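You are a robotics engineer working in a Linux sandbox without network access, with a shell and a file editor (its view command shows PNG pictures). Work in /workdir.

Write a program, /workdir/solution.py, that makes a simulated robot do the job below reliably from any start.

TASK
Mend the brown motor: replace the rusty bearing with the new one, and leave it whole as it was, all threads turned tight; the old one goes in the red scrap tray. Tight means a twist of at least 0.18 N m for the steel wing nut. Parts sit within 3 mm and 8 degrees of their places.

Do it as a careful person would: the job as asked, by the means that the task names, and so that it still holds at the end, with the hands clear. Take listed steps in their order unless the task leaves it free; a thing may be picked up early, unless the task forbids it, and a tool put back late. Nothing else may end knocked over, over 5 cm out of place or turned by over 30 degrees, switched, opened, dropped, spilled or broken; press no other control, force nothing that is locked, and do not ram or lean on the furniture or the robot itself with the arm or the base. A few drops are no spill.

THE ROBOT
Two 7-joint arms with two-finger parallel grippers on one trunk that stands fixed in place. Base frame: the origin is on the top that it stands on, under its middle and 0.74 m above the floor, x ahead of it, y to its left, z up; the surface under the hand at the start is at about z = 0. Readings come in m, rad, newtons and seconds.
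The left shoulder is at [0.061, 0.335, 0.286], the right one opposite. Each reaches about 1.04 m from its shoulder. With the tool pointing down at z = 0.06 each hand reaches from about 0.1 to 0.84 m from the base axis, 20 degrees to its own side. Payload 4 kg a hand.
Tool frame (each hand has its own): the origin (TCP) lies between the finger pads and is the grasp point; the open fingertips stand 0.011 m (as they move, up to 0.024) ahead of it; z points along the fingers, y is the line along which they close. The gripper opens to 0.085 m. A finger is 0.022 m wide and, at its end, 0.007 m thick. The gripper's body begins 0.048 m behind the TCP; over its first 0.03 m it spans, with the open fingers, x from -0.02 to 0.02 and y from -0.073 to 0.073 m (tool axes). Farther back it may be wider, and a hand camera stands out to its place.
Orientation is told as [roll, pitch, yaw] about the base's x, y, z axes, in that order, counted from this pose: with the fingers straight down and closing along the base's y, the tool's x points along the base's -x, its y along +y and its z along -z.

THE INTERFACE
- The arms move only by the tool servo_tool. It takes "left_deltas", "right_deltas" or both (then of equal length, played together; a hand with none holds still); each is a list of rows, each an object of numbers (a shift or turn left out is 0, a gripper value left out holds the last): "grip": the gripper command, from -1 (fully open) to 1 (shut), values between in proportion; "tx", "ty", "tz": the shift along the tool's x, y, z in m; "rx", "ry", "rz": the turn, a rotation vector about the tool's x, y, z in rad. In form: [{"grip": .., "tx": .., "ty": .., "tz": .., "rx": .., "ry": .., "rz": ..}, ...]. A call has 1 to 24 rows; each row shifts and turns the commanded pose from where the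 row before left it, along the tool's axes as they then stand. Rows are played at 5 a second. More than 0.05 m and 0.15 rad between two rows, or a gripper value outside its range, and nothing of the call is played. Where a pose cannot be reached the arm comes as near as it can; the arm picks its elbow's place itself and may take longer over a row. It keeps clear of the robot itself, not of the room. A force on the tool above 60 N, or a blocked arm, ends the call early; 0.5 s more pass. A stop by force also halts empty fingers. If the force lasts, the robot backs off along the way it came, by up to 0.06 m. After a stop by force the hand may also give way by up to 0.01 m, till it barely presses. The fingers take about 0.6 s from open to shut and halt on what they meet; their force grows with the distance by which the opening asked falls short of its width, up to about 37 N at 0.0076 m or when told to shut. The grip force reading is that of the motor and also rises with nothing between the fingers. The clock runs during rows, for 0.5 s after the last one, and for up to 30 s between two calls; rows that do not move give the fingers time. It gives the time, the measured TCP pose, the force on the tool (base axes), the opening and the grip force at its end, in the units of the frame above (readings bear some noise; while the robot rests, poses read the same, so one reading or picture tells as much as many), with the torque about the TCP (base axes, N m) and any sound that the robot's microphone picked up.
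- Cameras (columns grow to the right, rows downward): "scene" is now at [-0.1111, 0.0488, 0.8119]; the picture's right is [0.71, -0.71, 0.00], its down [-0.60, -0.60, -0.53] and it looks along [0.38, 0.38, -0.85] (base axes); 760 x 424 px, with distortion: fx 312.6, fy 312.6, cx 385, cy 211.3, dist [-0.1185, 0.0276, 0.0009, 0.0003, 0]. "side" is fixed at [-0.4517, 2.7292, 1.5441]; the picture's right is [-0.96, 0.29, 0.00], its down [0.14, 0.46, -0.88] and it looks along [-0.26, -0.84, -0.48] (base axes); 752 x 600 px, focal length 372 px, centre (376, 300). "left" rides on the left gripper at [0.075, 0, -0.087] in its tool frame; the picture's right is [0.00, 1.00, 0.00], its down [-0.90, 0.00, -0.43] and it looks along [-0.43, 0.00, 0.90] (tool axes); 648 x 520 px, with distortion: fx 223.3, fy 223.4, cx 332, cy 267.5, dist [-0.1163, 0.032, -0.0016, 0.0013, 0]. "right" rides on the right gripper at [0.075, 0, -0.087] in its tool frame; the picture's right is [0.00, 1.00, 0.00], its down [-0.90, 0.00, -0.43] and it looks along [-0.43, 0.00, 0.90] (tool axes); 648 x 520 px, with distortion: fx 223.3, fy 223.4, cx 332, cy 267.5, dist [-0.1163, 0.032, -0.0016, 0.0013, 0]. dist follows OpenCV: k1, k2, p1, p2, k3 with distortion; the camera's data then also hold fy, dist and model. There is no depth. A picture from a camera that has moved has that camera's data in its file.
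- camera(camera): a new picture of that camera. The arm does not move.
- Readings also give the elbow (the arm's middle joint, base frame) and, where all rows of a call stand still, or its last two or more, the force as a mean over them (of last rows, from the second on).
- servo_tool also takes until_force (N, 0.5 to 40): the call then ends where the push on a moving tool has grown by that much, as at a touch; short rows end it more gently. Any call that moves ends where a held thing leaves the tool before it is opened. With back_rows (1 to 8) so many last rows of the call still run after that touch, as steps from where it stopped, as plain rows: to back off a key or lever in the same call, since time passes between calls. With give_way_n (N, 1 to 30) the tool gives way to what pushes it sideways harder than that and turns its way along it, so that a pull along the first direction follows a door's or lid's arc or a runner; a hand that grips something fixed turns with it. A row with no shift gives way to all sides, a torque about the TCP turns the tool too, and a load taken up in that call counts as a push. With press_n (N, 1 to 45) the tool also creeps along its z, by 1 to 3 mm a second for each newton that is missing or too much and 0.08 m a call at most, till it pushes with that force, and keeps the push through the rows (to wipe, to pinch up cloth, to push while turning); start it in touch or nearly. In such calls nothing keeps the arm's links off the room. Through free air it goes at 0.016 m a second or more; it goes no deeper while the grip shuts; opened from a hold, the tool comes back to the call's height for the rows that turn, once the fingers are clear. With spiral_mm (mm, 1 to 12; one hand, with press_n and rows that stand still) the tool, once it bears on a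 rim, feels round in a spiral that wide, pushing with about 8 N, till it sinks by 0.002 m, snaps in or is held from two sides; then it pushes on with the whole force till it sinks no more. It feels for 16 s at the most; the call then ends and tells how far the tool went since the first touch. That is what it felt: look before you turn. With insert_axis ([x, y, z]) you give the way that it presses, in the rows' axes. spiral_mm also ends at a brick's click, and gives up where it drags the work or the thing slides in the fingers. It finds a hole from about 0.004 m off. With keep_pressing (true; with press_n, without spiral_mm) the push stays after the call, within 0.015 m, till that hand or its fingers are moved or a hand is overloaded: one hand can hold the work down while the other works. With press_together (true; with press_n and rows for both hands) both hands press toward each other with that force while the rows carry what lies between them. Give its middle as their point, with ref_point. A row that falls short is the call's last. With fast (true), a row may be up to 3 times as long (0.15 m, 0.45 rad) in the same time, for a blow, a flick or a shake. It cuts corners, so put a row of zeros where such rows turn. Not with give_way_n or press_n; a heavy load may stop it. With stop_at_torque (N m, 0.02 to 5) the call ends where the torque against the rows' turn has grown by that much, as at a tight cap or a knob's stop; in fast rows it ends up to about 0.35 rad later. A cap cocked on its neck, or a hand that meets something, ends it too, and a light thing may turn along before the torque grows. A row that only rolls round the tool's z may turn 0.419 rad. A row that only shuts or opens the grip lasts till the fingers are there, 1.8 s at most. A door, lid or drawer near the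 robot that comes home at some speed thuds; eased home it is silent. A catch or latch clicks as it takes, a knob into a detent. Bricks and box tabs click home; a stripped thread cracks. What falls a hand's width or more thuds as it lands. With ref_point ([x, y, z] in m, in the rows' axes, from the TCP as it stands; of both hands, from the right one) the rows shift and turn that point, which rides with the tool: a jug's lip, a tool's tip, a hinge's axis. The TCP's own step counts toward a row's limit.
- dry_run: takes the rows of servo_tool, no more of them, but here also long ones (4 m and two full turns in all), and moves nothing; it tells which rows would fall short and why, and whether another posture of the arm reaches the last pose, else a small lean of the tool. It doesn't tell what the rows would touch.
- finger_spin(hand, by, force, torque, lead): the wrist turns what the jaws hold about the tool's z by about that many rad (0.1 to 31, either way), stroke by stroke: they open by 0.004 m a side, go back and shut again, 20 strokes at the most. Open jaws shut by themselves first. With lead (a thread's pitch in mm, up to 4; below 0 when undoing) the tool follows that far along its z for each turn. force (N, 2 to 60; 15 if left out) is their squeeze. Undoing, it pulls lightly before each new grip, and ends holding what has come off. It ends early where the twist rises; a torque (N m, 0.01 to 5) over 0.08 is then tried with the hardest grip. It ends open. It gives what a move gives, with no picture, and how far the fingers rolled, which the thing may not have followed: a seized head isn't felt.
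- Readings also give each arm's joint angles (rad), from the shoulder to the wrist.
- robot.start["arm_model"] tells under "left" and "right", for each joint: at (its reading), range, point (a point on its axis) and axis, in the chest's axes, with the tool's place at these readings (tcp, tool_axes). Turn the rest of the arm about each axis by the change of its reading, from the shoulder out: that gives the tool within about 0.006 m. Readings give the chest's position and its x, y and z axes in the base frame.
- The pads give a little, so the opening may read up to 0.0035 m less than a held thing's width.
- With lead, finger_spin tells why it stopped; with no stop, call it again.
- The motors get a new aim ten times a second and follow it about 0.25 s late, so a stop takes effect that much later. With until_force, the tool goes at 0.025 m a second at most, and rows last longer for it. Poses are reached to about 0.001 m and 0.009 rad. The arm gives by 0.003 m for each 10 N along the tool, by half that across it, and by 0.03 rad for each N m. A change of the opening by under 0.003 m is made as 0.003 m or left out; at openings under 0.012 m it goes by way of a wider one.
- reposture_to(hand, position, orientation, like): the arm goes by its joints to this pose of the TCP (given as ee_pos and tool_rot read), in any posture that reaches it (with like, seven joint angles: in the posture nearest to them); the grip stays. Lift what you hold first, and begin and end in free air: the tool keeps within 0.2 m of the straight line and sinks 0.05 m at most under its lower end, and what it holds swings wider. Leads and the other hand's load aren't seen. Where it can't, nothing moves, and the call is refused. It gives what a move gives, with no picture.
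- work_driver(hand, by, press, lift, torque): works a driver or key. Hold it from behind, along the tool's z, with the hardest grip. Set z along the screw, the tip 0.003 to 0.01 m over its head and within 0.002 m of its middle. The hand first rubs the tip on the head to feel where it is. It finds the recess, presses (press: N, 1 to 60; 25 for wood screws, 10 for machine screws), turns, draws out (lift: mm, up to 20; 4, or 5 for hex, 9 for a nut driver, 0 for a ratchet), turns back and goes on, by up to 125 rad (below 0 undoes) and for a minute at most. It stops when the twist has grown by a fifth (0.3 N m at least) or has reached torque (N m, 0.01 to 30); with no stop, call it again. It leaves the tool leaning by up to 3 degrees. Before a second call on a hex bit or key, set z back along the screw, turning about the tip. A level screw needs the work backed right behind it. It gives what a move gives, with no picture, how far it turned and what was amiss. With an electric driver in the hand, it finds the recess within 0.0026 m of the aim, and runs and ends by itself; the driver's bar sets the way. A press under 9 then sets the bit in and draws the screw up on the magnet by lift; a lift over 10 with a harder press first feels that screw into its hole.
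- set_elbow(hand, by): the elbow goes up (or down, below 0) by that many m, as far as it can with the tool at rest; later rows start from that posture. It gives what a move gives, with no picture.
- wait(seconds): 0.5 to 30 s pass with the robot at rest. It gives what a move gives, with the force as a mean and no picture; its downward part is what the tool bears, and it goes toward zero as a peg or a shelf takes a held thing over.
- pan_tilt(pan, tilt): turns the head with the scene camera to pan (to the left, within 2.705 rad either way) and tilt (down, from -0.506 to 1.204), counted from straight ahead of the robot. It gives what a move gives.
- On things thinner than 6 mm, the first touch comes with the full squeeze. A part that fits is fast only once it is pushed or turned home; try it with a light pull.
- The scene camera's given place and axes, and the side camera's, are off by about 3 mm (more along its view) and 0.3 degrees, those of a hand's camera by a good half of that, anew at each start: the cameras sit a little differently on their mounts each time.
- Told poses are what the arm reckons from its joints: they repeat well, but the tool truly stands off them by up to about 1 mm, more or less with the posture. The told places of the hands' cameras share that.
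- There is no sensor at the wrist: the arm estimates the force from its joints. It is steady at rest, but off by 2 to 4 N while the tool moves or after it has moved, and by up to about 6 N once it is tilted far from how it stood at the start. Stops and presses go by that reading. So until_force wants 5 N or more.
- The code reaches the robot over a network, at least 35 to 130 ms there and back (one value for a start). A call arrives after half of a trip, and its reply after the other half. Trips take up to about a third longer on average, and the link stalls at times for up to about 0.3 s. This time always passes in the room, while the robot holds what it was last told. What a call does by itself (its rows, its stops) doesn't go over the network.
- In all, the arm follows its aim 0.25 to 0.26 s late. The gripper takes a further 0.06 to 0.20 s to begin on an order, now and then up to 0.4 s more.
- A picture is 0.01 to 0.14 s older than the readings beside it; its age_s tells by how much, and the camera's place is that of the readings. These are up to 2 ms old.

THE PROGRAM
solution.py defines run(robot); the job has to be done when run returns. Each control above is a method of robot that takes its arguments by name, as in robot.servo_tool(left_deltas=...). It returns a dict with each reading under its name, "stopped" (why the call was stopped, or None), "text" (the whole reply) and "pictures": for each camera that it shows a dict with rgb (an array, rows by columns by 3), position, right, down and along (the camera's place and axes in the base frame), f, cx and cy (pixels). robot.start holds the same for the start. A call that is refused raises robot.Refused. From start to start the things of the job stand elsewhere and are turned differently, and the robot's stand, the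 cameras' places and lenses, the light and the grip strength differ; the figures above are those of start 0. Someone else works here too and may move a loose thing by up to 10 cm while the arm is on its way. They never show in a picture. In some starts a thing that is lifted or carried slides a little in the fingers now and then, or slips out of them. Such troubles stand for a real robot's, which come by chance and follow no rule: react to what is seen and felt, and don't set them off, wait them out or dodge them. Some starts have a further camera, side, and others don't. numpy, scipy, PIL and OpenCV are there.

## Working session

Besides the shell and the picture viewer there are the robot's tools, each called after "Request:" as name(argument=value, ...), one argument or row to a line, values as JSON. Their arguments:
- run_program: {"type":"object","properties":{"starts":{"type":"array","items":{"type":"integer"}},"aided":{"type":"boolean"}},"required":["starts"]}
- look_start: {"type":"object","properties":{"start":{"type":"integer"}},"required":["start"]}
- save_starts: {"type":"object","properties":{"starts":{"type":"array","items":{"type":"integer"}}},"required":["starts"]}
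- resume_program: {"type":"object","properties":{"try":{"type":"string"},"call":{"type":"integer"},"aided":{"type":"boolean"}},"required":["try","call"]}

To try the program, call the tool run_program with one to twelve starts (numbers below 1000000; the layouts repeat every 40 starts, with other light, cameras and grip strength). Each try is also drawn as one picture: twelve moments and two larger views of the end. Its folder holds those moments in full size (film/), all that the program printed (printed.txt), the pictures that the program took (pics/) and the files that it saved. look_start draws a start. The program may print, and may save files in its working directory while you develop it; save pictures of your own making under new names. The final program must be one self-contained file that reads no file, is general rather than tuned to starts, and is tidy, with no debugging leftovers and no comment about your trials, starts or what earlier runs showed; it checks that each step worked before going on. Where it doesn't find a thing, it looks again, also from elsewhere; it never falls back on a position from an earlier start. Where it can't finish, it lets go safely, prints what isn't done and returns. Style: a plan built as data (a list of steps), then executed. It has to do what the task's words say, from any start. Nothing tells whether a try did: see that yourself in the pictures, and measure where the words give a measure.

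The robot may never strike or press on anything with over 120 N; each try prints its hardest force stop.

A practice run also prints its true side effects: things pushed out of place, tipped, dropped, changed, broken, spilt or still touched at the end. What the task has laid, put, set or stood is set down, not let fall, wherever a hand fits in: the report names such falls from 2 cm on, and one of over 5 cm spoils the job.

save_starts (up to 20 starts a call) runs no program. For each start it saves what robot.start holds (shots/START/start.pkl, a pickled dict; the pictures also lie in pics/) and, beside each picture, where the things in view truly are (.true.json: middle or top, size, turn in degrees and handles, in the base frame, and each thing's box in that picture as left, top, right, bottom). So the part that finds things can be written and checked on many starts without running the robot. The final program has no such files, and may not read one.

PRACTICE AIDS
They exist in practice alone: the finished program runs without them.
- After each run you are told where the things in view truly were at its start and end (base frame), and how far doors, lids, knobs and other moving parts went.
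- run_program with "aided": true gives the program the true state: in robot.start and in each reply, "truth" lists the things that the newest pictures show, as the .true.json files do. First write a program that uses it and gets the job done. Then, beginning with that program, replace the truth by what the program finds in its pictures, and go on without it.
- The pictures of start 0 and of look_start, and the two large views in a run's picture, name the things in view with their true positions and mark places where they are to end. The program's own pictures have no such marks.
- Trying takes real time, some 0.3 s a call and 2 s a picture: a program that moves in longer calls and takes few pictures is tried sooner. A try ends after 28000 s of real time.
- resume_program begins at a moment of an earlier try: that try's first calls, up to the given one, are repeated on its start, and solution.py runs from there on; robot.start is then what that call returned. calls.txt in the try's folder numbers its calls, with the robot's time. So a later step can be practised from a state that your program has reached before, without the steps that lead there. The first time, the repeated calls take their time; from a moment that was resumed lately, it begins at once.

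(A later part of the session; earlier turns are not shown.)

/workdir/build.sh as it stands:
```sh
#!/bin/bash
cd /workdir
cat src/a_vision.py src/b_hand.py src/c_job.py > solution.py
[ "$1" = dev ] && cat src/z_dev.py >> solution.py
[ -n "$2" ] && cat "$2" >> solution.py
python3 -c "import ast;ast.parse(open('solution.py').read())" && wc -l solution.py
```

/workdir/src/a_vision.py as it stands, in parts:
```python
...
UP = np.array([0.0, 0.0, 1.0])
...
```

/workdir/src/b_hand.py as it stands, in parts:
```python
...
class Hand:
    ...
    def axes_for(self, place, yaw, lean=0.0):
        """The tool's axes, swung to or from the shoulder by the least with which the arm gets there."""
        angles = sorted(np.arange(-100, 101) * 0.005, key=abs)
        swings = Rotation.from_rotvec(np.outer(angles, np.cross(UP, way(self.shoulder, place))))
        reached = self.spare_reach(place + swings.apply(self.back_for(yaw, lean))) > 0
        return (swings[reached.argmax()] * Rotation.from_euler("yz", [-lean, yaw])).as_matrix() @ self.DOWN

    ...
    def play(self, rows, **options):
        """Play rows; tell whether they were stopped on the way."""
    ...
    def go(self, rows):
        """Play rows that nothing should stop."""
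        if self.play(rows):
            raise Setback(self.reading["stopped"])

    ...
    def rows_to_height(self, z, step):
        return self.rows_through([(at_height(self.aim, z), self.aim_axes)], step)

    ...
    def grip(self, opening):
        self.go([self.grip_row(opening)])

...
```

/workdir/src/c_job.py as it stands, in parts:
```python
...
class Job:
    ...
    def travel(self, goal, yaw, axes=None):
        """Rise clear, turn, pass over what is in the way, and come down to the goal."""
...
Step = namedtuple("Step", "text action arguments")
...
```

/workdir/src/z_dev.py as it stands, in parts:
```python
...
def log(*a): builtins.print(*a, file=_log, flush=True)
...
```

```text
truly, at the start (base frame, m): new bearing middle [0.347, 0.469, 0.015], turned -130.0 degrees; motor top cover middle [0.484, 0.555, 0.072], turned -135.0 degrees; cream canopy middle [0.484, 0.555, 0.108], turned -135.0 degrees; steel wing nut middle [0.546, 0.494, 0.06], turned -135.0 degrees; steel wing nut middle [0.507, 0.639, 0.06], turned -135.0 degrees; steel wing nut middle [0.401, 0.533, 0.06], turned -135.0 degrees; red scrap tray top [0.226, 0.417, 0.013], turned -135.0 degrees; ceiling fan motor middle [0.484, 0.555, 0.071], turned -135.0 degrees; ceiling fan job board middle [0.495, 0.544, 0.016], turned -135.0 degrees; blue work t-shirt middle [0.258, 0.078, 0.044], its own corners (two of the hem, then the upper outer ends) [[0.186, 0.139, 0.003], [0.278, 0.084, 0.002], [0.113, 0.047, 0.012], [0.252, 0.168, 0.001]], the middle of its top edge [0.313, -0.021, 0.004], 12% lying open; red scrap tray middle [0.226, 0.417, 0.02], turned -135.0 degrees; ceiling fan leaflet middle [0.689, 0.296, 0.133], turned -127.0 degrees; bright starting coil middle [0.152,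 -0.11, 0.034], turned -45.0 degrees; dark running coil middle [0.103, -0.06, 0.034], turned -45.0 degrees
truly, at the end (base frame, m): motor top cover middle [0.485, 0.555, 0.072], turned -137.0 degrees; cream canopy middle [0.485, 0.555, 0.108], turned -137.0 degrees; steel wing nut middle [0.544, 0.492, 0.06], turned -138.0 degrees; steel wing nut middle [0.51, 0.638, 0.06], turned 144.0 degrees; steel wing nut middle [0.401, 0.535, 0.06], turned 120.0 degrees; rusty bearing middle [0.23, 0.419, 0.019], turned -122.0 degrees; red scrap tray top [0.227, 0.417, 0.013], turned -135.0 degrees; ceiling fan motor middle [0.485, 0.555, 0.071], turned -137.0 degrees; ceiling fan job board middle [0.495, 0.545, 0.016], turned -135.0 degrees; blue work t-shirt middle [0.258, 0.078, 0.044], its own corners (two of the hem, then the upper outer ends) [[0.186, 0.139, 0.003], [0.278, 0.084, 0.002], [0.113, 0.047, 0.012], [0.252, 0.168, 0.001]], the middle of its top edge [0.313, -0.021, 0.004], 12% lying open; red scrap tray middle [0.227, 0.417, 0.02], turned -135.0 degrees; ceiling fan leaflet middle [0.689, 0.296, 0.133], turned -127.0 degrees; bright starting coil middle [0.152, -0.11, 0.034], turned -45.0 degrees; dark running coil middle [0.103, -0.06, 0.034], turned -45.0 degrees
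lay the rusty bearing in the red tray: CHAOS: the held thing left the tool
freeing the hand: the rusty bearing slipped out
fit the new bearing: CHAOS: the held thing left the tool
freeing the hand: the new bearing slipped out
set the first wing nut on its stud: CHAOS: the held thing left the tool
freeing the hand: the first wing nut slipped out
set the third wing nut on its stud: CHAOS: the held thing left the tool
freeing the hand: the third wing nut slipped out
The motor is mended.

start 145: the program ran to its end; ended at 1471 s after 753 calls; force stops 0; side effects: none; picture: runs/026_start145/film.png
truly, at the start (base frame, m): new bearing middle [0.385, 0.42, 0.015], turned -146.0 degrees; motor top cover middle [0.484, 0.555, 0.072], turned -135.0 degrees; cream canopy middle [0.484, 0.555, 0.108], turned -135.0 degrees; steel wing nut middle [0.546, 0.494, 0.06], turned -135.0 degrees; steel wing nut middle [0.507, 0.639, 0.06], turned -135.0 degrees; steel wing nut middle [0.401, 0.533, 0.06], turned -135.0 degrees; red scrap tray top [0.251, 0.415, 0.013], turned 50.0 degrees; blue work t-shirt middle [0.258, 0.078, 0.044], its own corners (two of the hem, then the upper outer ends) [[0.186, 0.139, 0.003], [0.278, 0.084, 0.002], [0.113, 0.047, 0.012], [0.252, 0.168, 0.001]], the middle of its top edge [0.313, -0.021, 0.004], 12% lying open; ceiling fan motor middle [0.484, 0.555, 0.071], turned -135.0 degrees; bright starting coil middle [0.152, -0.11, 0.034], turned -45.0 degrees; ceiling fan job board middle [0.495, 0.544, 0.016], turned -135.0 degrees; dark running coil middle [0.103, -0.06, 0.034], turned -45.0 degrees; red scrap tray middle [0.251, 0.415, 0.02], turned 50.0 degrees; dark running coil middle [0.117, -0.145, 0.034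], turned -45.0 degrees; ceiling fan leaflet middle [0.735, 0.327, 0.133], turned -139.0 degrees
truly, at the end (base frame, m): motor top cover middle [0.483, 0.554, 0.072], turned -136.0 degrees; cream canopy middle [0.483, 0.554, 0.108], turned -141.0 degrees; steel wing nut middle [0.543, 0.491, 0.06], turned 125.0 degrees; steel wing nut middle [0.508, 0.637, 0.06], turned 143.0 degrees; steel wing nut middle [0.399, 0.533, 0.06], turned 141.0 degrees; rusty bearing middle [0.253, 0.416, 0.019], turned -114.0 degrees; red scrap tray top [0.251, 0.415, 0.013], turned 50.0 degrees; ceiling fan motor middle [0.483, 0.554, 0.071], turned -136.0 degrees; ceiling fan job board middle [0.495, 0.544, 0.016], turned -135.0 degrees; blue work t-shirt middle [0.258, 0.078, 0.044], its own corners (two of the hem, then the upper outer ends) [[0.186, 0.139, 0.003], [0.278, 0.084, 0.002], [0.113, 0.047, 0.012], [0.252, 0.168, 0.001]], the middle of its top edge [0.313, -0.021, 0.004], 12% lying open; red scrap tray middle [0.251, 0.415, 0.02], turned 50.0 degrees; ceiling fan leaflet middle [0.735, 0.327, 0.133], turned -139.0 degrees; bright starting coil middle [0.152, -0.11, 0.034], turned -45.0 degrees; dark running coil middle [0.103, -0.06, 0.034], turned -45.0 degrees; dark running coil middle [0.117, -0.145, 0.034], turned -45.0 degrees
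take the first wing nut off: CHAOS: the held thing left the tool
freeing the hand: the first wing nut slipped out
lay the rusty bearing in the red tray: CHAOS: the held thing left the tool
freeing the hand: the rusty bearing slipped out
fit the new bearing: CHAOS: the held thing left the tool
freeing the hand: the new bearing slipped out
set the second wing nut on its stud: CHAOS: the held thing left the tool
freeing the hand: the second wing nut slipped out
put the canopy back: CHAOS: the held thing left the tool
freeing the hand: the canopy slipped out
The motor is mended.

start 146: the program ran to its end; ended at 1829 s after 1038 calls; force stops 1, the hardest at 60 N; side effects: none; picture: runs/026_start146/film.png
truly, at the start (base frame, m): new bearing middle [0.304, 0.591, 0.015], turned -79.0 degrees; motor top cover middle [0.484, 0.555, 0.072], turned -135.0 degrees; cream canopy middle [0.484, 0.555, 0.108], turned -135.0 degrees; steel wing nut middle [0.546, 0.494, 0.06], turned -135.0 degrees; steel wing nut middle [0.507, 0.639, 0.06], turned -135.0 degrees; steel wing nut middle [0.401, 0.533, 0.06], turned -135.0 degrees; red scrap tray top [0.267, 0.421, 0.013], turned 6.0 degrees; blue work t-shirt middle [0.258, 0.078, 0.044], its own corners (two of the hem, then the upper outer ends) [[0.186, 0.139, 0.003], [0.278, 0.084, 0.002], [0.113, 0.047, 0.012], [0.252, 0.168, 0.001]], the middle of its top edge [0.313, -0.021, 0.004], 12% lying open; ceiling fan motor middle [0.484, 0.555, 0.071], turned -135.0 degrees; red scrap tray middle [0.267, 0.421, 0.02], turned 6.0 degrees; bright starting coil middle [0.152, -0.11, 0.034], turned -45.0 degrees; ceiling fan job board middle [0.495, 0.544, 0.016], turned -135.0 degrees; dark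 running coil middle [0.103, -0.06, 0.034], turned -45.0 degrees; dark running coil middle [0.117, -0.145, 0.034], turned -45.0 degrees
truly, at the end (base frame, m): motor top cover middle [0.484, 0.554, 0.072], turned -135.0 degrees; cream canopy middle [0.484, 0.553, 0.108], turned -140.0 degrees; steel wing nut middle [0.545, 0.493, 0.06], turned 119.0 degrees; steel wing nut middle [0.506, 0.637, 0.06], turned -11.0 degrees; steel wing nut middle [0.4, 0.532, 0.06], turned 44.0 degrees; rusty bearing middle [0.27, 0.424, 0.019], turned 30.0 degrees; red scrap tray top [0.263, 0.418, 0.013], turned 2.0 degrees; ceiling fan motor middle [0.484, 0.554, 0.071], turned -135.0 degrees; ceiling fan job board middle [0.495, 0.544, 0.016], turned -135.0 degrees; blue work t-shirt middle [0.258, 0.078, 0.044], its own corners (two of the hem, then the upper outer ends) [[0.186, 0.139, 0.003], [0.278, 0.084, 0.002], [0.113, 0.047, 0.012], [0.252, 0.168, 0.001]], the middle of its top edge [0.313, -0.021, 0.004], 12% lying open; red scrap tray middle [0.263, 0.418, 0.02], turned 2.0 degrees; ceiling fan leaflet middle [0.732, 0.339, 0.133], turned -128.0 degrees; bright starting coil middle [0.152, -0.11, 0.034], turned -45.0 degrees; dark running coil middle [0.103, -0.06, 0.034], turned -45.0 degrees; dark running coil middle [0.117, -0.145, 0.034], turned -45.0 degrees
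take the second wing nut off: CHAOS: the held thing left the tool
freeing the hand: the second wing nut slipped out
lay the rusty bearing in the red tray: CHAOS: the held thing left the tool
freeing the hand: the rusty bearing slipped out
set the first wing nut on its stud: CHAOS: the held thing left the tool
freeing the hand: the first wing nut slipped out
set the first wing nut on its stud: stopped in row 4 (left hand): the held thing left the tool; the commanded 
freeing the hand: the first wing nut slipped out
set the first wing nut on its stud: the fingers missed the first wing nut
set the first wing nut on its stud: the fingers missed the first wing nut
set the second wing nut on its stud: the fingers missed the second wing nut
set the second wing nut on its stud: the fingers missed the second wing nut
set the second wing nut on its stud: the fingers missed the second wing nut
set the second wing nut on its stud: the fingers missed the second wing nut
set the second wing nut on its stud: the fingers missed the second wing nut
put the canopy back: the fingers missed the canopy
The motor is mended.

start 148: the program ran to its end; ended at 2702 s after 1723 calls; force stops 0; side effects: none; picture: runs/026_start148/film.png
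truly, at the start (base frame, m): new bearing middle [0.322, 0.632, 0.01], turned 155.0 degrees; motor top cover middle [0.484, 0.555, 0.072], turned -135.0 degrees; cream canopy middle [0.484, 0.555, 0.108], turned -135.0 degrees; steel wing nut middle [0.546, 0.494, 0.06], turned -135.0 degrees; steel wing nut middle [0.507, 0.639, 0.06], turned -135.0 degrees; steel wing nut middle [0.401, 0.533, 0.06], turned -135.0 degrees; red scrap tray top [0.226, 0.417, 0.013], turned -135.0 degrees; ceiling fan motor middle [0.484, 0.555, 0.071], turned -135.0 degrees; ceiling fan job board middle [0.495, 0.544, 0.016], turned -135.0 degrees; blue work t-shirt middle [0.258, 0.078, 0.044], its own corners (two of the hem, then the upper outer ends) [[0.186, 0.139, 0.003], [0.278, 0.084, 0.002], [0.113, 0.047, 0.012], [0.252, 0.168, 0.001]], the middle of its top edge [0.313, -0.021, 0.004], 12% lying open; red scrap tray middle [0.226, 0.417, 0.02], turned -135.0 degrees; bright starting coil middle [0.152, -0.11, 0.034], turned -45.0 degrees; ceiling fan leaflet middle [0.721, 0.353, 0.133], turned -136.0 degrees; dark running coil middle [0.103, -0.06, 0.034], turned -45.0 degrees
truly, at the end (base frame, m): new bearing middle [0.322, 0.633, 0.01], turned 155.0 degrees; motor top cover middle [0.484, 0.555, 0.072], turned -135.0 degrees; cream canopy middle [0.605, 0.674, 0.021], turned -31.0 degrees; steel wing nut middle [0.546, 0.494, 0.06], turned -135.0 degrees; steel wing nut middle [0.507, 0.639, 0.06], turned -135.0 degrees; steel wing nut middle [0.401, 0.533, 0.06], turned -135.0 degrees; red scrap tray top [0.226, 0.417, 0.013], turned -135.0 degrees; ceiling fan motor middle [0.485, 0.555, 0.071], turned -135.0 degrees; ceiling fan job board middle [0.495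, 0.544, 0.016], turned -135.0 degrees; blue work t-shirt middle [0.258, 0.078, 0.044], its own corners (two of the hem, then the upper outer ends) [[0.186, 0.139, 0.003], [0.278, 0.084, 0.002], [0.113, 0.047, 0.012], [0.252, 0.168, 0.001]], the middle of its top edge [0.313, -0.021, 0.004], 12% lying open; ceiling fan leaflet middle [0.721, 0.353, 0.133], turned -136.0 degrees; bright starting coil middle [0.152, -0.11, 0.034], turned -45.0 degrees; dark running coil middle [0.103, -0.06, 0.034], turned -45.0 degrees
take the canopy off: CHAOS: the held thing left the tool
freeing the hand: the canopy slipped out
take the canopy off: the fingers missed the canopy
take the canopy off: the canopy cannot be got upright and in the open
take the canopy off: the fingers missed the canopy
take the canopy off: the canopy cannot be got upright and in the open
take the canopy off: the canopy cannot be got upright and in the open
take the canopy off: the canopy cannot be got upright and in the open
take the canopy off: the canopy cannot be got upright and in the open
Not done: take the canopy off; take the first wing nut off; take the second wing nut off; take the third wing

start 149: the program ran to its end; ended at 1672 s after 892 calls; force stops 1, the hardest at 60 N; side effects: wc worn was dropped, not set down; picture: runs/026_start149/film.png
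truly, at the start (base frame, m): new bearing middle [0.586, 0.462, 0.015], turned -148.0 degrees; motor top cover middle [0.484, 0.555, 0.072], turned -135.0 degrees; cream canopy middle [0.484, 0.555, 0.108], turned -135.0 degrees; steel wing nut middle [0.546, 0.494, 0.06], turned -135.0 degrees; steel wing nut middle [0.507, 0.639, 0.06], turned -135.0 degrees; steel wing nut middle [0.401, 0.533, 0.06], turned -135.0 degrees; red scrap tray top [0.303, 0.411, 0.013], turned -12.0 degrees; ceiling fan motor middle [0.484, 0.555, 0.071], turned -135.0 degrees; red scrap tray middle [0.303, 0.411, 0.02], turned -12.0 degrees; blue work t-shirt middle [0.258, 0.078, 0.044], its own corners (two of the hem, then the upper outer ends) [[0.186, 0.139, 0.003], [0.278, 0.084, 0.002], [0.113, 0.047, 0.012], [0.252, 0.168, 0.001]], the middle of its top edge [0.313, -0.021, 0.004], 12% lying open; ceiling fan job board middle [0.495, 0.544, 0.016], turned -135.0 degrees
truly, at the end (base frame, m): motor top cover middle [0.484, 0.556, 0.072], turned -135.0 degrees; cream canopy middle [0.485, 0.556, 0.108], turned -137.0 degrees; steel wing nut middle [0.545, 0.494, 0.06], turned 131.0 degrees; steel wing nut middle [0.508, 0.639, 0.06], turned -36.0 degrees; steel wing nut middle [0.401, 0.534, 0.06], turned 114.0 degrees; rusty bearing middle [0.312, 0.407, 0.019], turned -93.0 degrees; red scrap tray top [0.303, 0.404, 0.013], turned -20.0 degrees; ceiling fan motor middle [0.485, 0.556, 0.071], turned -136.0 degrees; ceiling fan job board middle [0.495, 0.545, 0.016], turned -135.0 degrees; red scrap tray middle [0.303, 0.404, 0.02], turned -20.0 degrees; blue work t-shirt middle [0.258, 0.078, 0.044], its own corners (two of the hem, then the upper outer ends) [[0.186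, 0.139, 0.003], [0.278, 0.084, 0.002], [0.113, 0.047, 0.012], [0.252, 0.168, 0.001]], the middle of its top edge [0.313, -0.021, 0.004], 12% lying open; ceiling fan leaflet middle [0.711, 0.314, 0.133], turned -139.0 degrees
take the first wing nut off: CHAOS: the held thing left the tool
freeing the hand: the first wing nut slipped out
lay the rusty bearing in the red tray: CHAOS: the held thing left the tool
freeing the hand: the rusty bearing slipped out
lay the rusty bearing in the red tray: CHAOS: the held thing left the tool
freeing the hand: the rusty bearing slipped out
lay the rusty bearing in the red tray: the fingers met something beside the rusty bearing
lay the rusty bearing in the red tray: the fingers met something beside the rusty bearing
lay the rusty bearing in the red tray: the fingers met something beside the rusty bearing
lay the rusty bearing in the red tray: the fingers missed the rusty bearing
lay the rusty bearing in the red tray: the fingers missed the rusty bearing
put the cover back: CHAOS: the held thing left the tool
freeing the hand: the cover slipped out
set the second wing nut on its stud: CHAOS: the held thing left the tool
freeing the hand: the second wing nut slipped out
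The motor is mended.

start 152: the program ran to its end; ended at 1353 s after 657 calls; force stops 0; side effects: none; picture: runs/026_start152/film.png
truly, at the start (base frame, m): new bearing middle [0.407, 0.675, 0.015], turned -179.0 degrees; motor top cover middle [0.484, 0.555, 0.072], turned -135.0 degrees; cream canopy middle [0.484, 0.555, 0.108], turned -135.0 degrees; steel wing nut middle [0.546, 0.494, 0.06], turned -135.0 degrees; steel wing nut middle [0.507, 0.639, 0.06], turned -135.0 degrees; steel wing nut middle [0.401, 0.533, 0.06], turned -135.0 degrees; red scrap tray top [0.226, 0.417, 0.013], turned -135.0 degrees; blue work t-shirt middle [0.258, 0.078, 0.044], its own corners (two of the hem, then the upper outer ends) [[0.186, 0.139, 0.003], [0.278, 0.084, 0.002], [0.113, 0.047, 0.012], [0.252, 0.168, 0.001]], the middle of its top edge [0.313, -0.021, 0.004], 12% lying open; ceiling fan motor middle [0.484, 0.555, 0.071], turned -135.0 degrees; bright starting coil middle [0.152, -0.11, 0.034], turned -45.0 degrees; ceiling fan job board middle [0.495, 0.544, 0.016], turned -135.0 degrees; red scrap tray middle [0.226, 0.417, 0.02], turned -135.0 degrees; dark running coil middle [0.103, -0.06, 0.034], turned -45.0 degrees; dark running coil middle [0.117, -0.145, 0.034], turned -45.0 degrees; bright starting coil middle [0.067, -0.095, 0.034], turned -45.0 degrees
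truly, at the end (base frame, m): motor top cover middle [0.484, 0.554, 0.072], turned -135.0 degrees; cream canopy middle [0.484, 0.554, 0.108], turned -129.0 degrees; steel wing nut middle [0.545, 0.493, 0.06], turned 177.0 degrees; steel wing nut middle [0.506, 0.637, 0.06], turned -29.0 degrees; steel wing nut middle [0.4, 0.531, 0.06], turned -12.0 degrees; rusty bearing middle [0.226, 0.417, 0.019], turned -115.0 degrees; red scrap tray top [0.227, 0.417, 0.013], turned -135.0 degrees; ceiling fan motor middle [0.484, 0.554, 0.071], turned -135.0 degrees; ceiling fan job board middle [0.495, 0.544, 0.016], turned -135.0 degrees; blue work t-shirt middle [0.258, 0.078, 0.044], its own corners (two of the hem, then the upper outer ends) [[0.186, 0.139, 0.003], [0.278, 0.084, 0.002], [0.113, 0.047, 0.012], [0.252, 0.168, 0.001]], the middle of its top edge [0.313, -0.021, 0.004], 12% lying open; red scrap tray middle [0.227, 0.417, 0.02], turned -135.0 degrees; ceiling fan leaflet middle [0.724, 0.302, 0.133], turned -126.0 degrees; bright starting coil middle [0.152, -0.11, 0.034], turned -45.0 degrees; dark running coil middle [0.103, -0.06, 0.034], turned -45.0 degrees; dark running coil middle [0.117, -0.145, 0.034], turned -45.0 degrees; bright starting coil middle [0.067, -0.095, 0.034], turned -45.0 degrees
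take the second wing nut off: CHAOS: the held thing left the tool
freeing the hand: the second wing nut slipped out
lay the rusty bearing in the red tray: CHAOS: the held thing left the tool
freeing the hand: the rusty bearing slipped out
The motor is mended.

start 153: the program ran to its end; ended at 1475 s after 731 calls; force stops 0; side effects: none; picture: runs/026_start153/film.png
truly, at the start (base frame, m): new bearing middle [0.421, 0.681, 0.015], turned 55.0 degrees; motor top cover middle [0.484, 0.555, 0.072], turned -135.0 degrees; cream canopy middle [0.484, 0.555, 0.108], turned -135.0 degrees; steel wing nut middle [0.546, 0.494, 0.06], turned -135.0 degrees; steel wing nut middle [0.507, 0.639, 0.06], turned -135.0 degrees; steel wing nut middle [0.401, 0.533, 0.06], turned -135.0 degrees; red scrap tray top [0.226, 0.417, 0.013], turned -135.0 degrees; ceiling fan motor middle [0.484, 0.555, 0.071], turned -135.0 degrees; blue work t-shirt middle [0.258, 0.078, 0.044], its own corners (two of the hem, then the upper outer ends) [[0.186, 0.139, 0.003], [0.278, 0.084, 0.002], [0.113, 0.047, 0.012], [0.252, 0.168, 0.001]], the middle of its top edge [0.313, -0.021, 0.004], 12% lying open; ceiling fan job board middle [0.495, 0.544, 0.016], turned -135.0 degrees; red scrap tray middle [0.226, 0.417, 0.02], turned -135.0 degrees; bright starting coil middle [0.152, -0.11, 0.034], turned -45.0 degrees; dark running coil middle [0.103, -0.06, 0.034], turned -45.0 degrees; ceiling fan leaflet middle [0.722, 0.296, 0.133], turned -150.0 degrees; dark running coil middle [0.117, -0.145, 0.034], turned -45.0 degrees; bright starting coil middle [0.067, -0.095, 0.034], turned -45.0 degrees
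truly, at the end (base frame, m): new bearing middle [0.484, 0.554, 0.074], turned 68.0 degrees; motor top cover middle [0.484, 0.555, 0.072], turned -135.0 degrees; cream canopy middle [0.483, 0.555, 0.108], turned -137.0 degrees; steel wing nut middle [0.545, 0.493, 0.06], turned 135.0 degrees; steel wing nut middle [0.506, 0.638, 0.06], turned 145.0 degrees; steel wing nut middle [0.4, 0.532, 0.06], turned 149.0 degrees; rusty bearing middle [0.228, 0.418, 0.019], turned -119.0 degrees; red scrap tray top [0.226, 0.417, 0.013], turned -135.0 degrees; ceiling fan motor middle [0.484, 0.554, 0.071], turned -135.0 degrees; ceiling fan job board middle [0.495, 0.544, 0.016], turned -135.0 degrees; blue work t-shirt middle [0.258, 0.078, 0.044], its own corners (two of the hem, then the upper outer ends) [[0.186, 0.139, 0.003], [0.278, 0.084, 0.002], [0.113, 0.047, 0.012], [0.252, 0.168, 0.001]], the middle of its top edge [0.313, -0.021, 0.004], 12% lying open; red scrap tray middle [0.226, 0.417, 0.02], turned -135.0 degrees; bright starting coil middle [0.152, -0.11, 0.034], turned -45.0 degrees; ceiling fan leaflet middle [0.722, 0.296, 0.133], turned -150.0 degrees; dark running coil middle [0.103, -0.06, 0.034], turned -45.0 degrees; dark running coil middle [0.117, -0.145, 0.034], turned -45.0 degrees
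take the cover off: CHAOS: the held thing left the tool
freeing the hand: the cover slipped out
lay the rusty bearing in the red tray: CHAOS: the held thing left the tool
freeing the hand: the rusty bearing slipped out
fit the new bearing: CHAOS: the held thing left the tool
freeing the hand: the new bearing slipped out
fit the new bearing: CHAOS: the held thing left the tool
freeing the hand: the new bearing slipped out
The motor is mended.

start 155: the program ran to its end; ended at 1466 s after 763 calls; force stops 0; side effects: none; picture: runs/026_start155/film.png
truly, at the start (base frame, m): new bearing middle [0.61, 0.455, 0.015], turned 79.0 degrees; motor top cover middle [0.484, 0.555, 0.072], turned -135.0 degrees; cream canopy middle [0.484, 0.555, 0.108], turned -135.0 degrees; steel wing nut middle [0.546, 0.494, 0.06], turned -135.0 degrees; steel wing nut middle [0.507, 0.639, 0.06], turned -135.0 degrees; steel wing nut middle [0.401, 0.533, 0.06], turned -135.0 degrees; red scrap tray top [0.234, 0.446, 0.013], turned 17.0 degrees; blue work t-shirt middle [0.258, 0.078, 0.044], its own corners (two of the hem, then the upper outer ends) [[0.186, 0.139, 0.003], [0.278, 0.084, 0.002], [0.113, 0.047, 0.012], [0.252, 0.168, 0.001]], the middle of its top edge [0.313, -0.021, 0.004], 12% lying open; bright starting coil middle [0.152, -0.11, 0.034], turned -45.0 degrees; dark running coil middle [0.103, -0.06, 0.034], turned -45.0 degrees; dark running coil middle [0.117, -0.145, 0.034], turned -45.0 degrees; red scrap tray middle [0.234, 0.446, 0.02], turned 17.0 degrees; bright starting coil middle [0.067, -0.095, 0.034], turned -45.0 degrees; bright starting coil middle [0.081, -0.18, 0.034], turned -45.0 degrees
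truly, at the end (base frame, m): motor top cover middle [0.484, 0.554, 0.072], turned -136.0 degrees; cream canopy middle [0.485, 0.554, 0.108], turned -127.0 degrees; steel wing nut middle [0.544, 0.492, 0.06], turned 161.0 degrees; steel wing nut middle [0.508, 0.637, 0.06], turned 166.0 degrees; steel wing nut middle [0.4, 0.533, 0.06], turned 178.0 degrees; rusty bearing middle [0.236, 0.447, 0.019], turned -108.0 degrees; red scrap tray top [0.234, 0.447, 0.013], turned 17.0 degrees; ceiling fan motor middle [0.484, 0.554, 0.071], turned -136.0 degrees; ceiling fan job board middle [0.495, 0.545, 0.016], turned -135.0 degrees; blue work t-shirt middle [0.258, 0.078, 0.044], its own corners (two of the hem, then the upper outer ends) [[0.186, 0.139, 0.003], [0.278, 0.084, 0.002], [0.113, 0.047, 0.012], [0.252, 0.168, 0.001]], the middle of its top edge [0.313, -0.021, 0.004], 12% lying open; red scrap tray middle [0.234, 0.447, 0.02], turned 17.0 degrees; ceiling fan leaflet middle [0.738, 0.359, 0.133], turned -130.0 degrees; bright starting coil middle [0.152, -0.11, 0.034], turned -45.0 degrees; dark running coil middle [0.103, -0.06, 0.034], turned -45.0 degrees; dark running coil middle [0.117, -0.145, 0.034], turned -45.0 degrees; bright starting coil middle [0.081, -0.18, 0.034], turned -45.0 degrees
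take the first wing nut off: CHAOS: the held thing left the tool
freeing the hand: the first wing nut slipped out
take the third wing nut off: CHAOS: the held thing left the tool
freeing the hand: the third wing nut slipped out
lay the rusty bearing in the red tray: CHAOS: the held thing left the tool
freeing the hand: the rusty bearing slipped out
lay the rusty bearing in the red tray: CHAOS: the held thing left the tool
freeing the hand: the rusty bearing slipped out
fit the new bearing: CHAOS: the held thing left the tool
freeing the hand: the new bearing slipped out
put the canopy back: the fingers missed the canopy
The motor is mended.

start 156: the program ran to its end; ended at 1602 s after 813 calls; force stops 0; side effects: none; picture: runs/026_start156/film.png
truly, at the start (base frame, m): new bearing middle [0.605, 0.476, 0.015], turned 86.0 degrees; motor top cover middle [0.52, 0.59, 0.072], turned -135.0 degrees; cream canopy middle [0.52, 0.59, 0.108], turned -135.0 degrees; steel wing nut middle [0.581, 0.529, 0.06], turned -135.0 degrees; steel wing nut middle [0.542, 0.674, 0.06], turned -135.0 degrees; steel wing nut middle [0.436, 0.568, 0.06], turned -135.0 degrees; red scrap tray top [0.262, 0.472, 0.013], turned 3.0 degrees; blue work t-shirt middle [0.293, 0.114, 0.044], its own corners (two of the hem, then the upper outer ends) [[0.222, 0.174, 0.003], [0.313, 0.119, 0.002], [0.148, 0.083, 0.012], [0.287, 0.204, 0.001]], the middle of its top edge [0.348, 0.014, 0.004], 12% lying open; bright starting coil middle [0.187, -0.074, 0.034], turned -45.0 degrees; red scrap tray middle [0.262, 0.472, 0.02], turned 3.0 degrees; dark running coil middle [0.138, -0.025, 0.034], turned -45.0 degrees; ceiling fan motor middle [0.52, 0.59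, 0.071], turned -135.0 degrees; dark running coil middle [0.152, -0.11, 0.034], turned -45.0 degrees; ceiling fan job board middle [0.53, 0.58, 0.016], turned -135.0 degrees; bright starting coil middle [0.103, -0.06, 0.034], turned -45.0 degrees; bright starting coil middle [0.117, -0.145, 0.034], turned -45.0 degrees
truly, at the end (base frame, m): motor top cover middle [0.518, 0.59, 0.072], turned -136.0 degrees; cream canopy middle [0.518, 0.59, 0.108], turned -138.0 degrees; steel wing nut middle [0.578, 0.529, 0.06], turned 134.0 degrees; steel wing nut middle [0.541, 0.674, 0.06], turned 90.0 degrees; steel wing nut middle [0.434, 0.569, 0.06], turned -43.0 degrees; rusty bearing middle [0.267, 0.477, 0.019], turned -100.0 degrees; red scrap tray top [0.262, 0.473, 0.013], turned 3.0 degrees; ceiling fan motor middle [0.518, 0.591, 0.071], turned -136.0 degrees; blue work t-shirt middle [0.293, 0.114, 0.044], its own corners (two of the hem, then the upper outer ends) [[0.222, 0.174, 0.003], [0.313, 0.119, 0.002], [0.148, 0.083, 0.012], [0.287, 0.204, 0.001]], the middle of its top edge [0.348, 0.014, 0.004], 12% lying open; ceiling fan job board middle [0.53, 0.58, 0.016], turned -135.0 degrees; bright starting coil middle [0.187, -0.074, 0.034], turned -45.0 degrees; dark running coil middle [0.138, -0.025, 0.034], turned -45.0 degrees; red scrap tray middle [0.262, 0.473, 0.02], turned 3.0 degrees; dark running coil middle [0.152, -0.11, 0.034], turned -45.0 degrees; ceiling fan leaflet middle [0.728, 0.348, 0.133], turned -138.0 degrees; bright starting coil middle [0.103, -0.06, 0.034], turned -45.0 degrees
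take the first wing nut off: CHAOS: the held thing left the tool
freeing the hand: the first wing nut slipped out
take the second wing nut off: CHAOS: the held thing left the tool
freeing the hand: the second wing nut slipped out
take the third wing nut off: CHAOS: the held thing left the tool
freeing the hand: the third wing nut slipped out
lay the rusty bearing in the red tray: CHAOS: the held thing left the tool
freeing the hand: the rusty bearing slipped out
put the cover back: CHAOS: the held thing left the tool
freeing the hand: the cover slipped out
The motor is mended.
```

```bash
cd /workdir && grep -B14 -A22 -m1 'does not come to rest' runs/026_start141/log.txt | cut -c1-200; for s in 140 144 146 149; do echo == $s; grep -B4 'passed its limit' runs/026_start$s/log.txt | head -5 | cut -c1-190; done
```

```text
  #92 188s 8r  [506.6 638.6 80.6] r3,4,-1.824 F0,2,-2 M0.01 o12.8 J-0.0,1.0,1.1,-0.0  
  #93 190s 2r  [506.7 638.5 80.7] r0,5,-1.824 F2,3,-8 M0.05 o12.8 J-0.0,1.0,1.1,-0.0  
  #94 190s 1r  [506.7 638.5 80.6] r2,3,-1.827 F-0,0,-2 M0.05 o12.8 J-0.0,1.0,1.1,-0.0  
 =comes_free first wing nut -> False
  #95 195s 15r  [506.5 638.2 80.7] r2,0,1.311 F1,0,-1 M0.01 o12.8 J-1.1,1.1,-1.1,1.8  
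  #96 198s 8r  [507.1 638.1 81.5] r0,4,-1.827 F-2,-0,0 M-0.09 o12.8 J-0.0,1.0,1.2,-0.0  
  #97 199s 2r  [507.3 638.0 84.7] r0,2,-1.833 F0,-0,-1 M-0.18 o12.8 J-0.0,1.0,1.2,-0.0  
 =comes_free first wing nut -> True
 =free_spot first wing nut (([394.7 337.2 9.0] 0.0960)) -> [648.7 605.2 9.0]
 >lay_down [648.7 605.2 9.0] -2.8440
  #98 200s 2r  [506.5 637.8 101.2] r-2,2,-1.833 F-0,0,-0 M-0.31 o12.8 J-0.0,1.0,1.2,-0.0  
  #99 201s 4r  [506.3 638.1 101.5] r0,1,-2.847 F1,1,-0 M-0.07 o12.8 J-0.3,0.8,0.5,0.6  
  #100 204s 12r  [648.7 605.4 51.3] r0,0,-2.845 F1,0,1 M-0.07 o12.8 J-0.3,1.1,0.4,0.4  
  #101 208s 17r until_=6 [652.2 607.2 33.3] r0,9,-2.845 F0,1,9 M-0.16 o12.8 J-0.3,1.1,0.4,0.4  
!! take the first wing nut off: the first wing nut does not come to rest on its spot
 >recover 
 =free_spot first wing nut (([394.7 337.2 9.0] 0.0960)) -> [648.7 605.2 9.0]
 >lay_down [648.7 605.2 9.0] -2.8440
  #103 210s 3r  [648.4 604.8 54.0] r0,0,-2.845 F1,1,-0 M-0.26 o12.8 J-0.3,1.1,0.4,0.4  
  #104 212s 4r  [649.2 606.1 51.6] r0,-9,-2.845 F3,-0,-0 M-0.13 o12.8 J-0.3,1.1,0.4,0.4  
  #105 216s 17r until_=6 [652.6 607.0 32.9] r0,2,-2.845 F2,1,8 M-0.10 o12.8 J-0.3,1.1,0.4,0.4  
!! freeing the hand: the first wing nut does not come to rest on its spot
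 >recover 
 =free_spot first wing nut (([394.7 337.2 9.0] 0.0960)) -> [648.7 605.2 9.0]
 >lay_down [648.7 605.2 9.0] -2.8440
  #107 218s 3r  [649.3 605.4 55.3] r0,-7,-2.845 F-0,0,-2 M-0.12 o12.8 J-0.3,1.1,0.4,0.4  
  #108 219s 4r  [647.9 605.4 50.7] r0,0,-2.845 F0,-0,-1 M-0.07 o12.8 J-0.3,1.1,0.4,0.4  
  #109 224s 16r until_=6 [651.9 607.5 33.7] r0,10,-2.844 F0,1,0 M0.02 o12.8 J-0.3,1.1,0.4,0.4 TOUCH 
  #110 225s 1r  [651.7 607.7 32.7] r0,9,-2.844 F1,2,2 M-0.05 o23.6 J-0.3,1.1,0.4,0.4  
  #111 226s 2r  [652.0 606.8 61.9] r0,10,-2.844 F1,0,-2 M0.01 o23.6 J-0.3,1.1,0.4,0.4  
  #112 226s 1r  [651.8 607.2 77.0] r0,9,-2.844 F-1,1,0 M-0.15 o23.6 J-0.3,1.0,0.4,0.3  
  #113 229s 11r  [412.0 532.8 173.5] r0,10,-2.844 F2,0,-1 M-0.11 o23.6 J-0.2,0.4,0.5,0.5  
  #115 PIC v16
 =best_match (v16) . 0.0171 [484.5 555.1 48.0] 0.0200 0.0010 -> P([484.5 555.1 48.0] t0.0@0 s0.74 h0)
 =fit_edges (v16) . P([484.5 555.1 48.0] t0.0@0 s0.74 h0) 2 -> P([484.6 555.2 48.0] t0.0@0 s0.96 h0)
 =threefold_angle v16 . [484.6 555.2 59.0] -> (1.3155 0.8147)
  #116 232s 6r  [434.4 616.9 174.5] r0,-2,-2.847 F-0,0,-2 M0.02 o23.6 J-0.3,0.5,0.5,0.6  
== 140
  #273 579s 2r  [447.9 534.9 76.0] r-4,-2,-3.096 F-4,-1,7 M-0.01 o50.4 J-0.6,0.6,-0.2,0.3  
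  #274 580s 2r  [447.9 534.9 76.0] r-4,-2,-3.096 F-4,-1,7 M-0.03 o50.4 J-0.6,0.6,-0.2,0.3  
  #275 581s 2r  [447.9 535.5 75.6] r-7,0,-3.096 F-4,-1,8 M-0.03 o50.7 J-0.6,0.6,-0.2,0.3  
  #276 583s 1r  [449.1 536.4 78.6] r-3,0,-3.096 F-2,2,10 M-0.29 o34.7 J-0.6,0.6,-0.2,0.3   T:rusbea[449.0 536.0 61.0]t0y-124 rel[-0.1 -0.4 -17.6]
  #277 583s 2r  [449.1 536.6 78.6] r0,2,-3.094 F-1,0,1 M-0.23 o34.7 J-0.6,0.6,-0.2,0.3 stopped in row 1 (left hand): the force on the tool passed its limit at 60 N (the readings 
== 144
 >lay_down [339.1 554.1 9.0] -3.0770
  #148 334s 2r  [402.5 533.6 101.2] r2,2,0.192 F1,-1,-2 M-0.05 o12.1 J0.3,0.9,1.3,-1.9  
  #149 336s 9r  [402.5 534.1 101.2] r-3,2,-3.072 F0,-1,-0 M-0.29 o12.1 J-1.2,0.7,-1.0,-0.3  
  #150 339s 9r  [338.8 554.7 50.7] r-3,2,-3.079 F0,-1,1 M-0.18 o12.1 J-1.3,0.8,-0.9,-0.3  
  #151 342s 17r until_=6 [339.7 554.4 33.7] r-2,2,-3.082 F-0,-2,-0 M-0.03 o12.1 J-1.3,0.8,-0.8,-0.4 stopped in row 14 (left hand): the force on the tool passed its limit at 60 N (the reading
== 146
  #529 932s 6r  [366.8 471.7 101.7] r0,0,0.738 F1,-1,0 M-0.18 o28.8 J-1.2,0.8,-1.2,1.9  
  #530 934s 5r  [367.6 472.0 101.0] r0,3,2.178 F-2,-1,1 M-0.01 o28.8 J-0.6,0.4,-0.2,1.3   T:stenut[365.0 477.0 83.0]t117y33 rel[-2.6 5.0 -18.0]
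  #531 940s 24r  [604.4 664.4 50.3] r0,3,2.176 F0,-1,2 M0.09 o28.8 J-0.6,1.0,-0.1,1.4  
  #532 940s 2r  [604.2 664.2 50.5] r0,3,2.176 F0,-1,1 M0.08 o28.8 J-0.6,1.0,-0.1,1.4  
  #533 944s 17r until_=6 [606.8 665.6 32.7] r-2,0,2.176 F-1,-1,3 M-0.08 o28.8 J-0.6,1.1,-0.1,1.4 stopped in row 16 (left hand): the force on the tool passed its limit at 60 N (the reading 
== 149
 >lay_down [421.0 297.2 9.0] -3.1150
  #148 280s 3r  [372.3 280.0 66.0] r2,3,-1.674 F0,0,-0 M-0.03 o12.8 J0.2,0.5,0.1,-1.5  
  #149 281s 5r  [372.1 279.2 65.6] r-4,2,-3.109 F1,-1,-0 M-0.06 o12.8 J-0.0,0.5,-0.3,-0.5  
  #150 283s 6r  [421.2 296.9 51.2] r-5,0,-3.115 F-0,-0,0 M-0.04 o12.8 J-0.1,0.6,-0.3,-0.5  
  #151 286s 17r until_=6 [422.0 296.2 33.4] r-5,0,-3.115 F-2,-0,4 M-0.01 o12.8 J-0.1,0.6,-0.3,-0.5 stopped in row 14 (left hand): the force on the tool passed its limit at 60 N (the reading 
```

```bash
cd /workdir && cat > dev/exp_touch.py <<'E'


def _touch(job):
    hand = job.hand
    for spot in ([0.6487, 0.6052, 0.009], [0.37, 0.33, 0.009]):
        place = np.array(spot) + 0.024 * UP
        hand.grip(0.0125)
        job.travel(place + 0.018 * UP, job.home, hand.axes_for(place, job.home))
        hand.go(hand.rows_to_height(place[2] + 0.003, 0.005) + [{}])
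        log('STEPS')
        for i in range(9):
            if hand.play([{'tz': 0.001}, {}, {}]): break
        hand.go([{'tz': -0.01}] * 2)
        for step, force in [(0.002, 6), (0.002, 6), (0.002, 6), (0.001, 6), (0.001, 6), (0.001, 6), (0.002, 4), (0.002, 4), (0.002, 4), (0.004, 6), (0.004, 6)]:
            job.travel(place + 0.018 * UP, job.home, hand.axes_for(place, job.home))
            rows = hand.rows_to_height(place[2] - 0.012, step)
            if len(rows) > 23:
                hand.go(rows[:len(rows) - 23]); rows = rows[-23:]
            z0 = hand.aim[2]
            hand.play(rows + [{}], until_force=force)
            log('RES', step, force, f'{z0*1e3:.1f}', f"{rows[0]['tz']*1e3:.2f}", (hand.reading['stopped'] or '')[:200])
            hand.go([{'tz': -0.01}] * 2)
PLAN = [Step("find the motor", Job.survey, ()), Step("touch", _touch, ())]
TRIES = 1
E
./build.sh dev dev/exp_touch.py
```

```text
1702 solution.py
```

Request:
run_program(
  starts=[141,144],
  aided=true,
)

```text
start 141: the program ran to its end; ended at 231 s after 155 calls; force stops 0; side effects: none; picture: runs/027_start141/film.png
truly, at the start (base frame, m): new bearing middle [0.347, 0.467, 0.015], turned 122.0 degrees; motor top cover middle [0.484, 0.555, 0.072], turned -135.0 degrees; cream canopy middle [0.484, 0.555, 0.108], turned -135.0 degrees; steel wing nut middle [0.546, 0.494, 0.06], turned -135.0 degrees; steel wing nut middle [0.507, 0.639, 0.06], turned -135.0 degrees; steel wing nut middle [0.401, 0.533, 0.06], turned -135.0 degrees; red scrap tray top [0.226, 0.417, 0.013], turned -135.0 degrees; blue work t-shirt middle [0.258, 0.078, 0.044], its own corners (two of the hem, then the upper outer ends) [[0.186, 0.139, 0.003], [0.278, 0.084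, 0.002], [0.113, 0.047, 0.012], [0.252, 0.168, 0.001]], the middle of its top edge [0.313, -0.021, 0.004], 12% lying open; bright starting coil middle [0.152, -0.11, 0.034], turned -45.0 degrees; ceiling fan motor middle [0.484, 0.555, 0.071], turned -135.0 degrees; dark running coil middle [0.103, -0.06, 0.034], turned -45.0 degrees; ceiling fan job board middle [0.495, 0.544, 0.016], turned -135.0 degrees; dark running coil middle [0.117, -0.145, 0.034], turned -45.0 degrees; red scrap tray middle [0.226, 0.417, 0.02], turned -135.0 degrees; bright starting coil middle [0.067, -0.095, 0.034], turned -45.0 degrees; ceiling fan leaflet middle [0.682, 0.32, 0.133], turned -137.0 degrees
truly, at the end (base frame, m): new bearing middle [0.347, 0.467, 0.015], turned 122.0 degrees; motor top cover middle [0.484, 0.555, 0.072], turned -135.0 degrees; cream canopy middle [0.484, 0.555, 0.108], turned -135.0 degrees; steel wing nut middle [0.546, 0.494, 0.06], turned -135.0 degrees; steel wing nut middle [0.507, 0.639, 0.06], turned -135.0 degrees; steel wing nut middle [0.401, 0.533, 0.06], turned -135.0 degrees; red scrap tray top [0.226, 0.417, 0.013], turned -135.0 degrees; blue work t-shirt middle [0.258, 0.078, 0.044], its own corners (two of the hem, then the upper outer ends) [[0.186, 0.139, 0.003], [0.278, 0.084, 0.002], [0.113, 0.047, 0.012], [0.252, 0.168, 0.001]], the middle of its top edge [0.313, -0.021, 0.004], 12% lying open; red scrap tray middle [0.226, 0.417, 0.02], turned -135.0 degrees; ceiling fan motor middle [0.484, 0.555, 0.071], turned -135.0 degrees; ceiling fan leaflet middle [0.682, 0.32, 0.133], turned -137.0 degrees; ceiling fan job board middle [0.495, 0.544, 0.016], turned -135.0 degrees; bright starting coil middle [0.152, -0.11, 0.034],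 turned -45.0 degrees; dark running coil middle [0.103, -0.06, 0.034], turned -45.0 degrees; dark running coil middle [0.117, -0.145, 0.034], turned -45.0 degrees; bright starting coil middle [0.067, -0.095, 0.034], turned -45.0 degrees
The motor is mended.

start 144: the program ran to its end; ended at 229 s after 155 calls; force stops 0; side effects: none; picture: runs/027_start144/film.png
truly, at the start (base frame, m): new bearing middle [0.347, 0.469, 0.015], turned -130.0 degrees; motor top cover middle [0.484, 0.555, 0.072], turned -135.0 degrees; cream canopy middle [0.484, 0.555, 0.108], turned -135.0 degrees; steel wing nut middle [0.546, 0.494, 0.06], turned -135.0 degrees; steel wing nut middle [0.507, 0.639, 0.06], turned -135.0 degrees; steel wing nut middle [0.401, 0.533, 0.06], turned -135.0 degrees; red scrap tray top [0.226, 0.417, 0.013], turned -135.0 degrees; ceiling fan motor middle [0.484, 0.555, 0.071], turned -135.0 degrees; ceiling fan job board middle [0.495, 0.544, 0.016], turned -135.0 degrees; blue work t-shirt middle [0.258, 0.078, 0.044], its own corners (two of the hem, then the upper outer ends) [[0.186, 0.139, 0.003], [0.278, 0.084, 0.002], [0.113, 0.047, 0.012], [0.252, 0.168, 0.001]], the middle of its top edge [0.313, -0.021, 0.004], 12% lying open; red scrap tray middle [0.226, 0.417, 0.02], turned -135.0 degrees; ceiling fan leaflet middle [0.689, 0.296, 0.133], turned -127.0 degrees; bright starting coil middle [0.152, -0.11, 0.034], turned -45.0 degrees; dark running coil middle [0.103, -0.06, 0.034], turned -45.0 degrees
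truly, at the end (base frame, m): new bearing middle [0.347, 0.469, 0.015], turned -130.0 degrees; motor top cover middle [0.484, 0.555, 0.072], turned -135.0 degrees; cream canopy middle [0.484, 0.555, 0.108], turned -135.0 degrees; steel wing nut middle [0.546, 0.494, 0.06], turned -135.0 degrees; steel wing nut middle [0.507, 0.639, 0.06], turned -135.0 degrees; steel wing nut middle [0.401, 0.533, 0.06], turned -135.0 degrees; red scrap tray top [0.226, 0.417, 0.013], turned -135.0 degrees; red scrap tray middle [0.226, 0.417, 0.02], turned -135.0 degrees; ceiling fan motor middle [0.485, 0.555, 0.071], turned -135.0 degrees; blue work t-shirt middle [0.258, 0.078, 0.044], its own corners (two of the hem, then the upper outer ends) [[0.186, 0.139, 0.003], [0.278, 0.084, 0.002], [0.113, 0.047, 0.012], [0.252, 0.168, 0.001]], the middle of its top edge [0.313, -0.021, 0.004], 12% lying open; ceiling fan job board middle [0.495, 0.544, 0.016], turned -135.0 degrees; ceiling fan leaflet middle [0.689, 0.296, 0.133], turned -127.0 degrees; bright starting coil middle [0.152, -0.11, 0.034], turned -45.0 degrees; dark running coil middle [0.103, -0.06, 0.034], turned -45.0 degrees
The motor is mended.
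```

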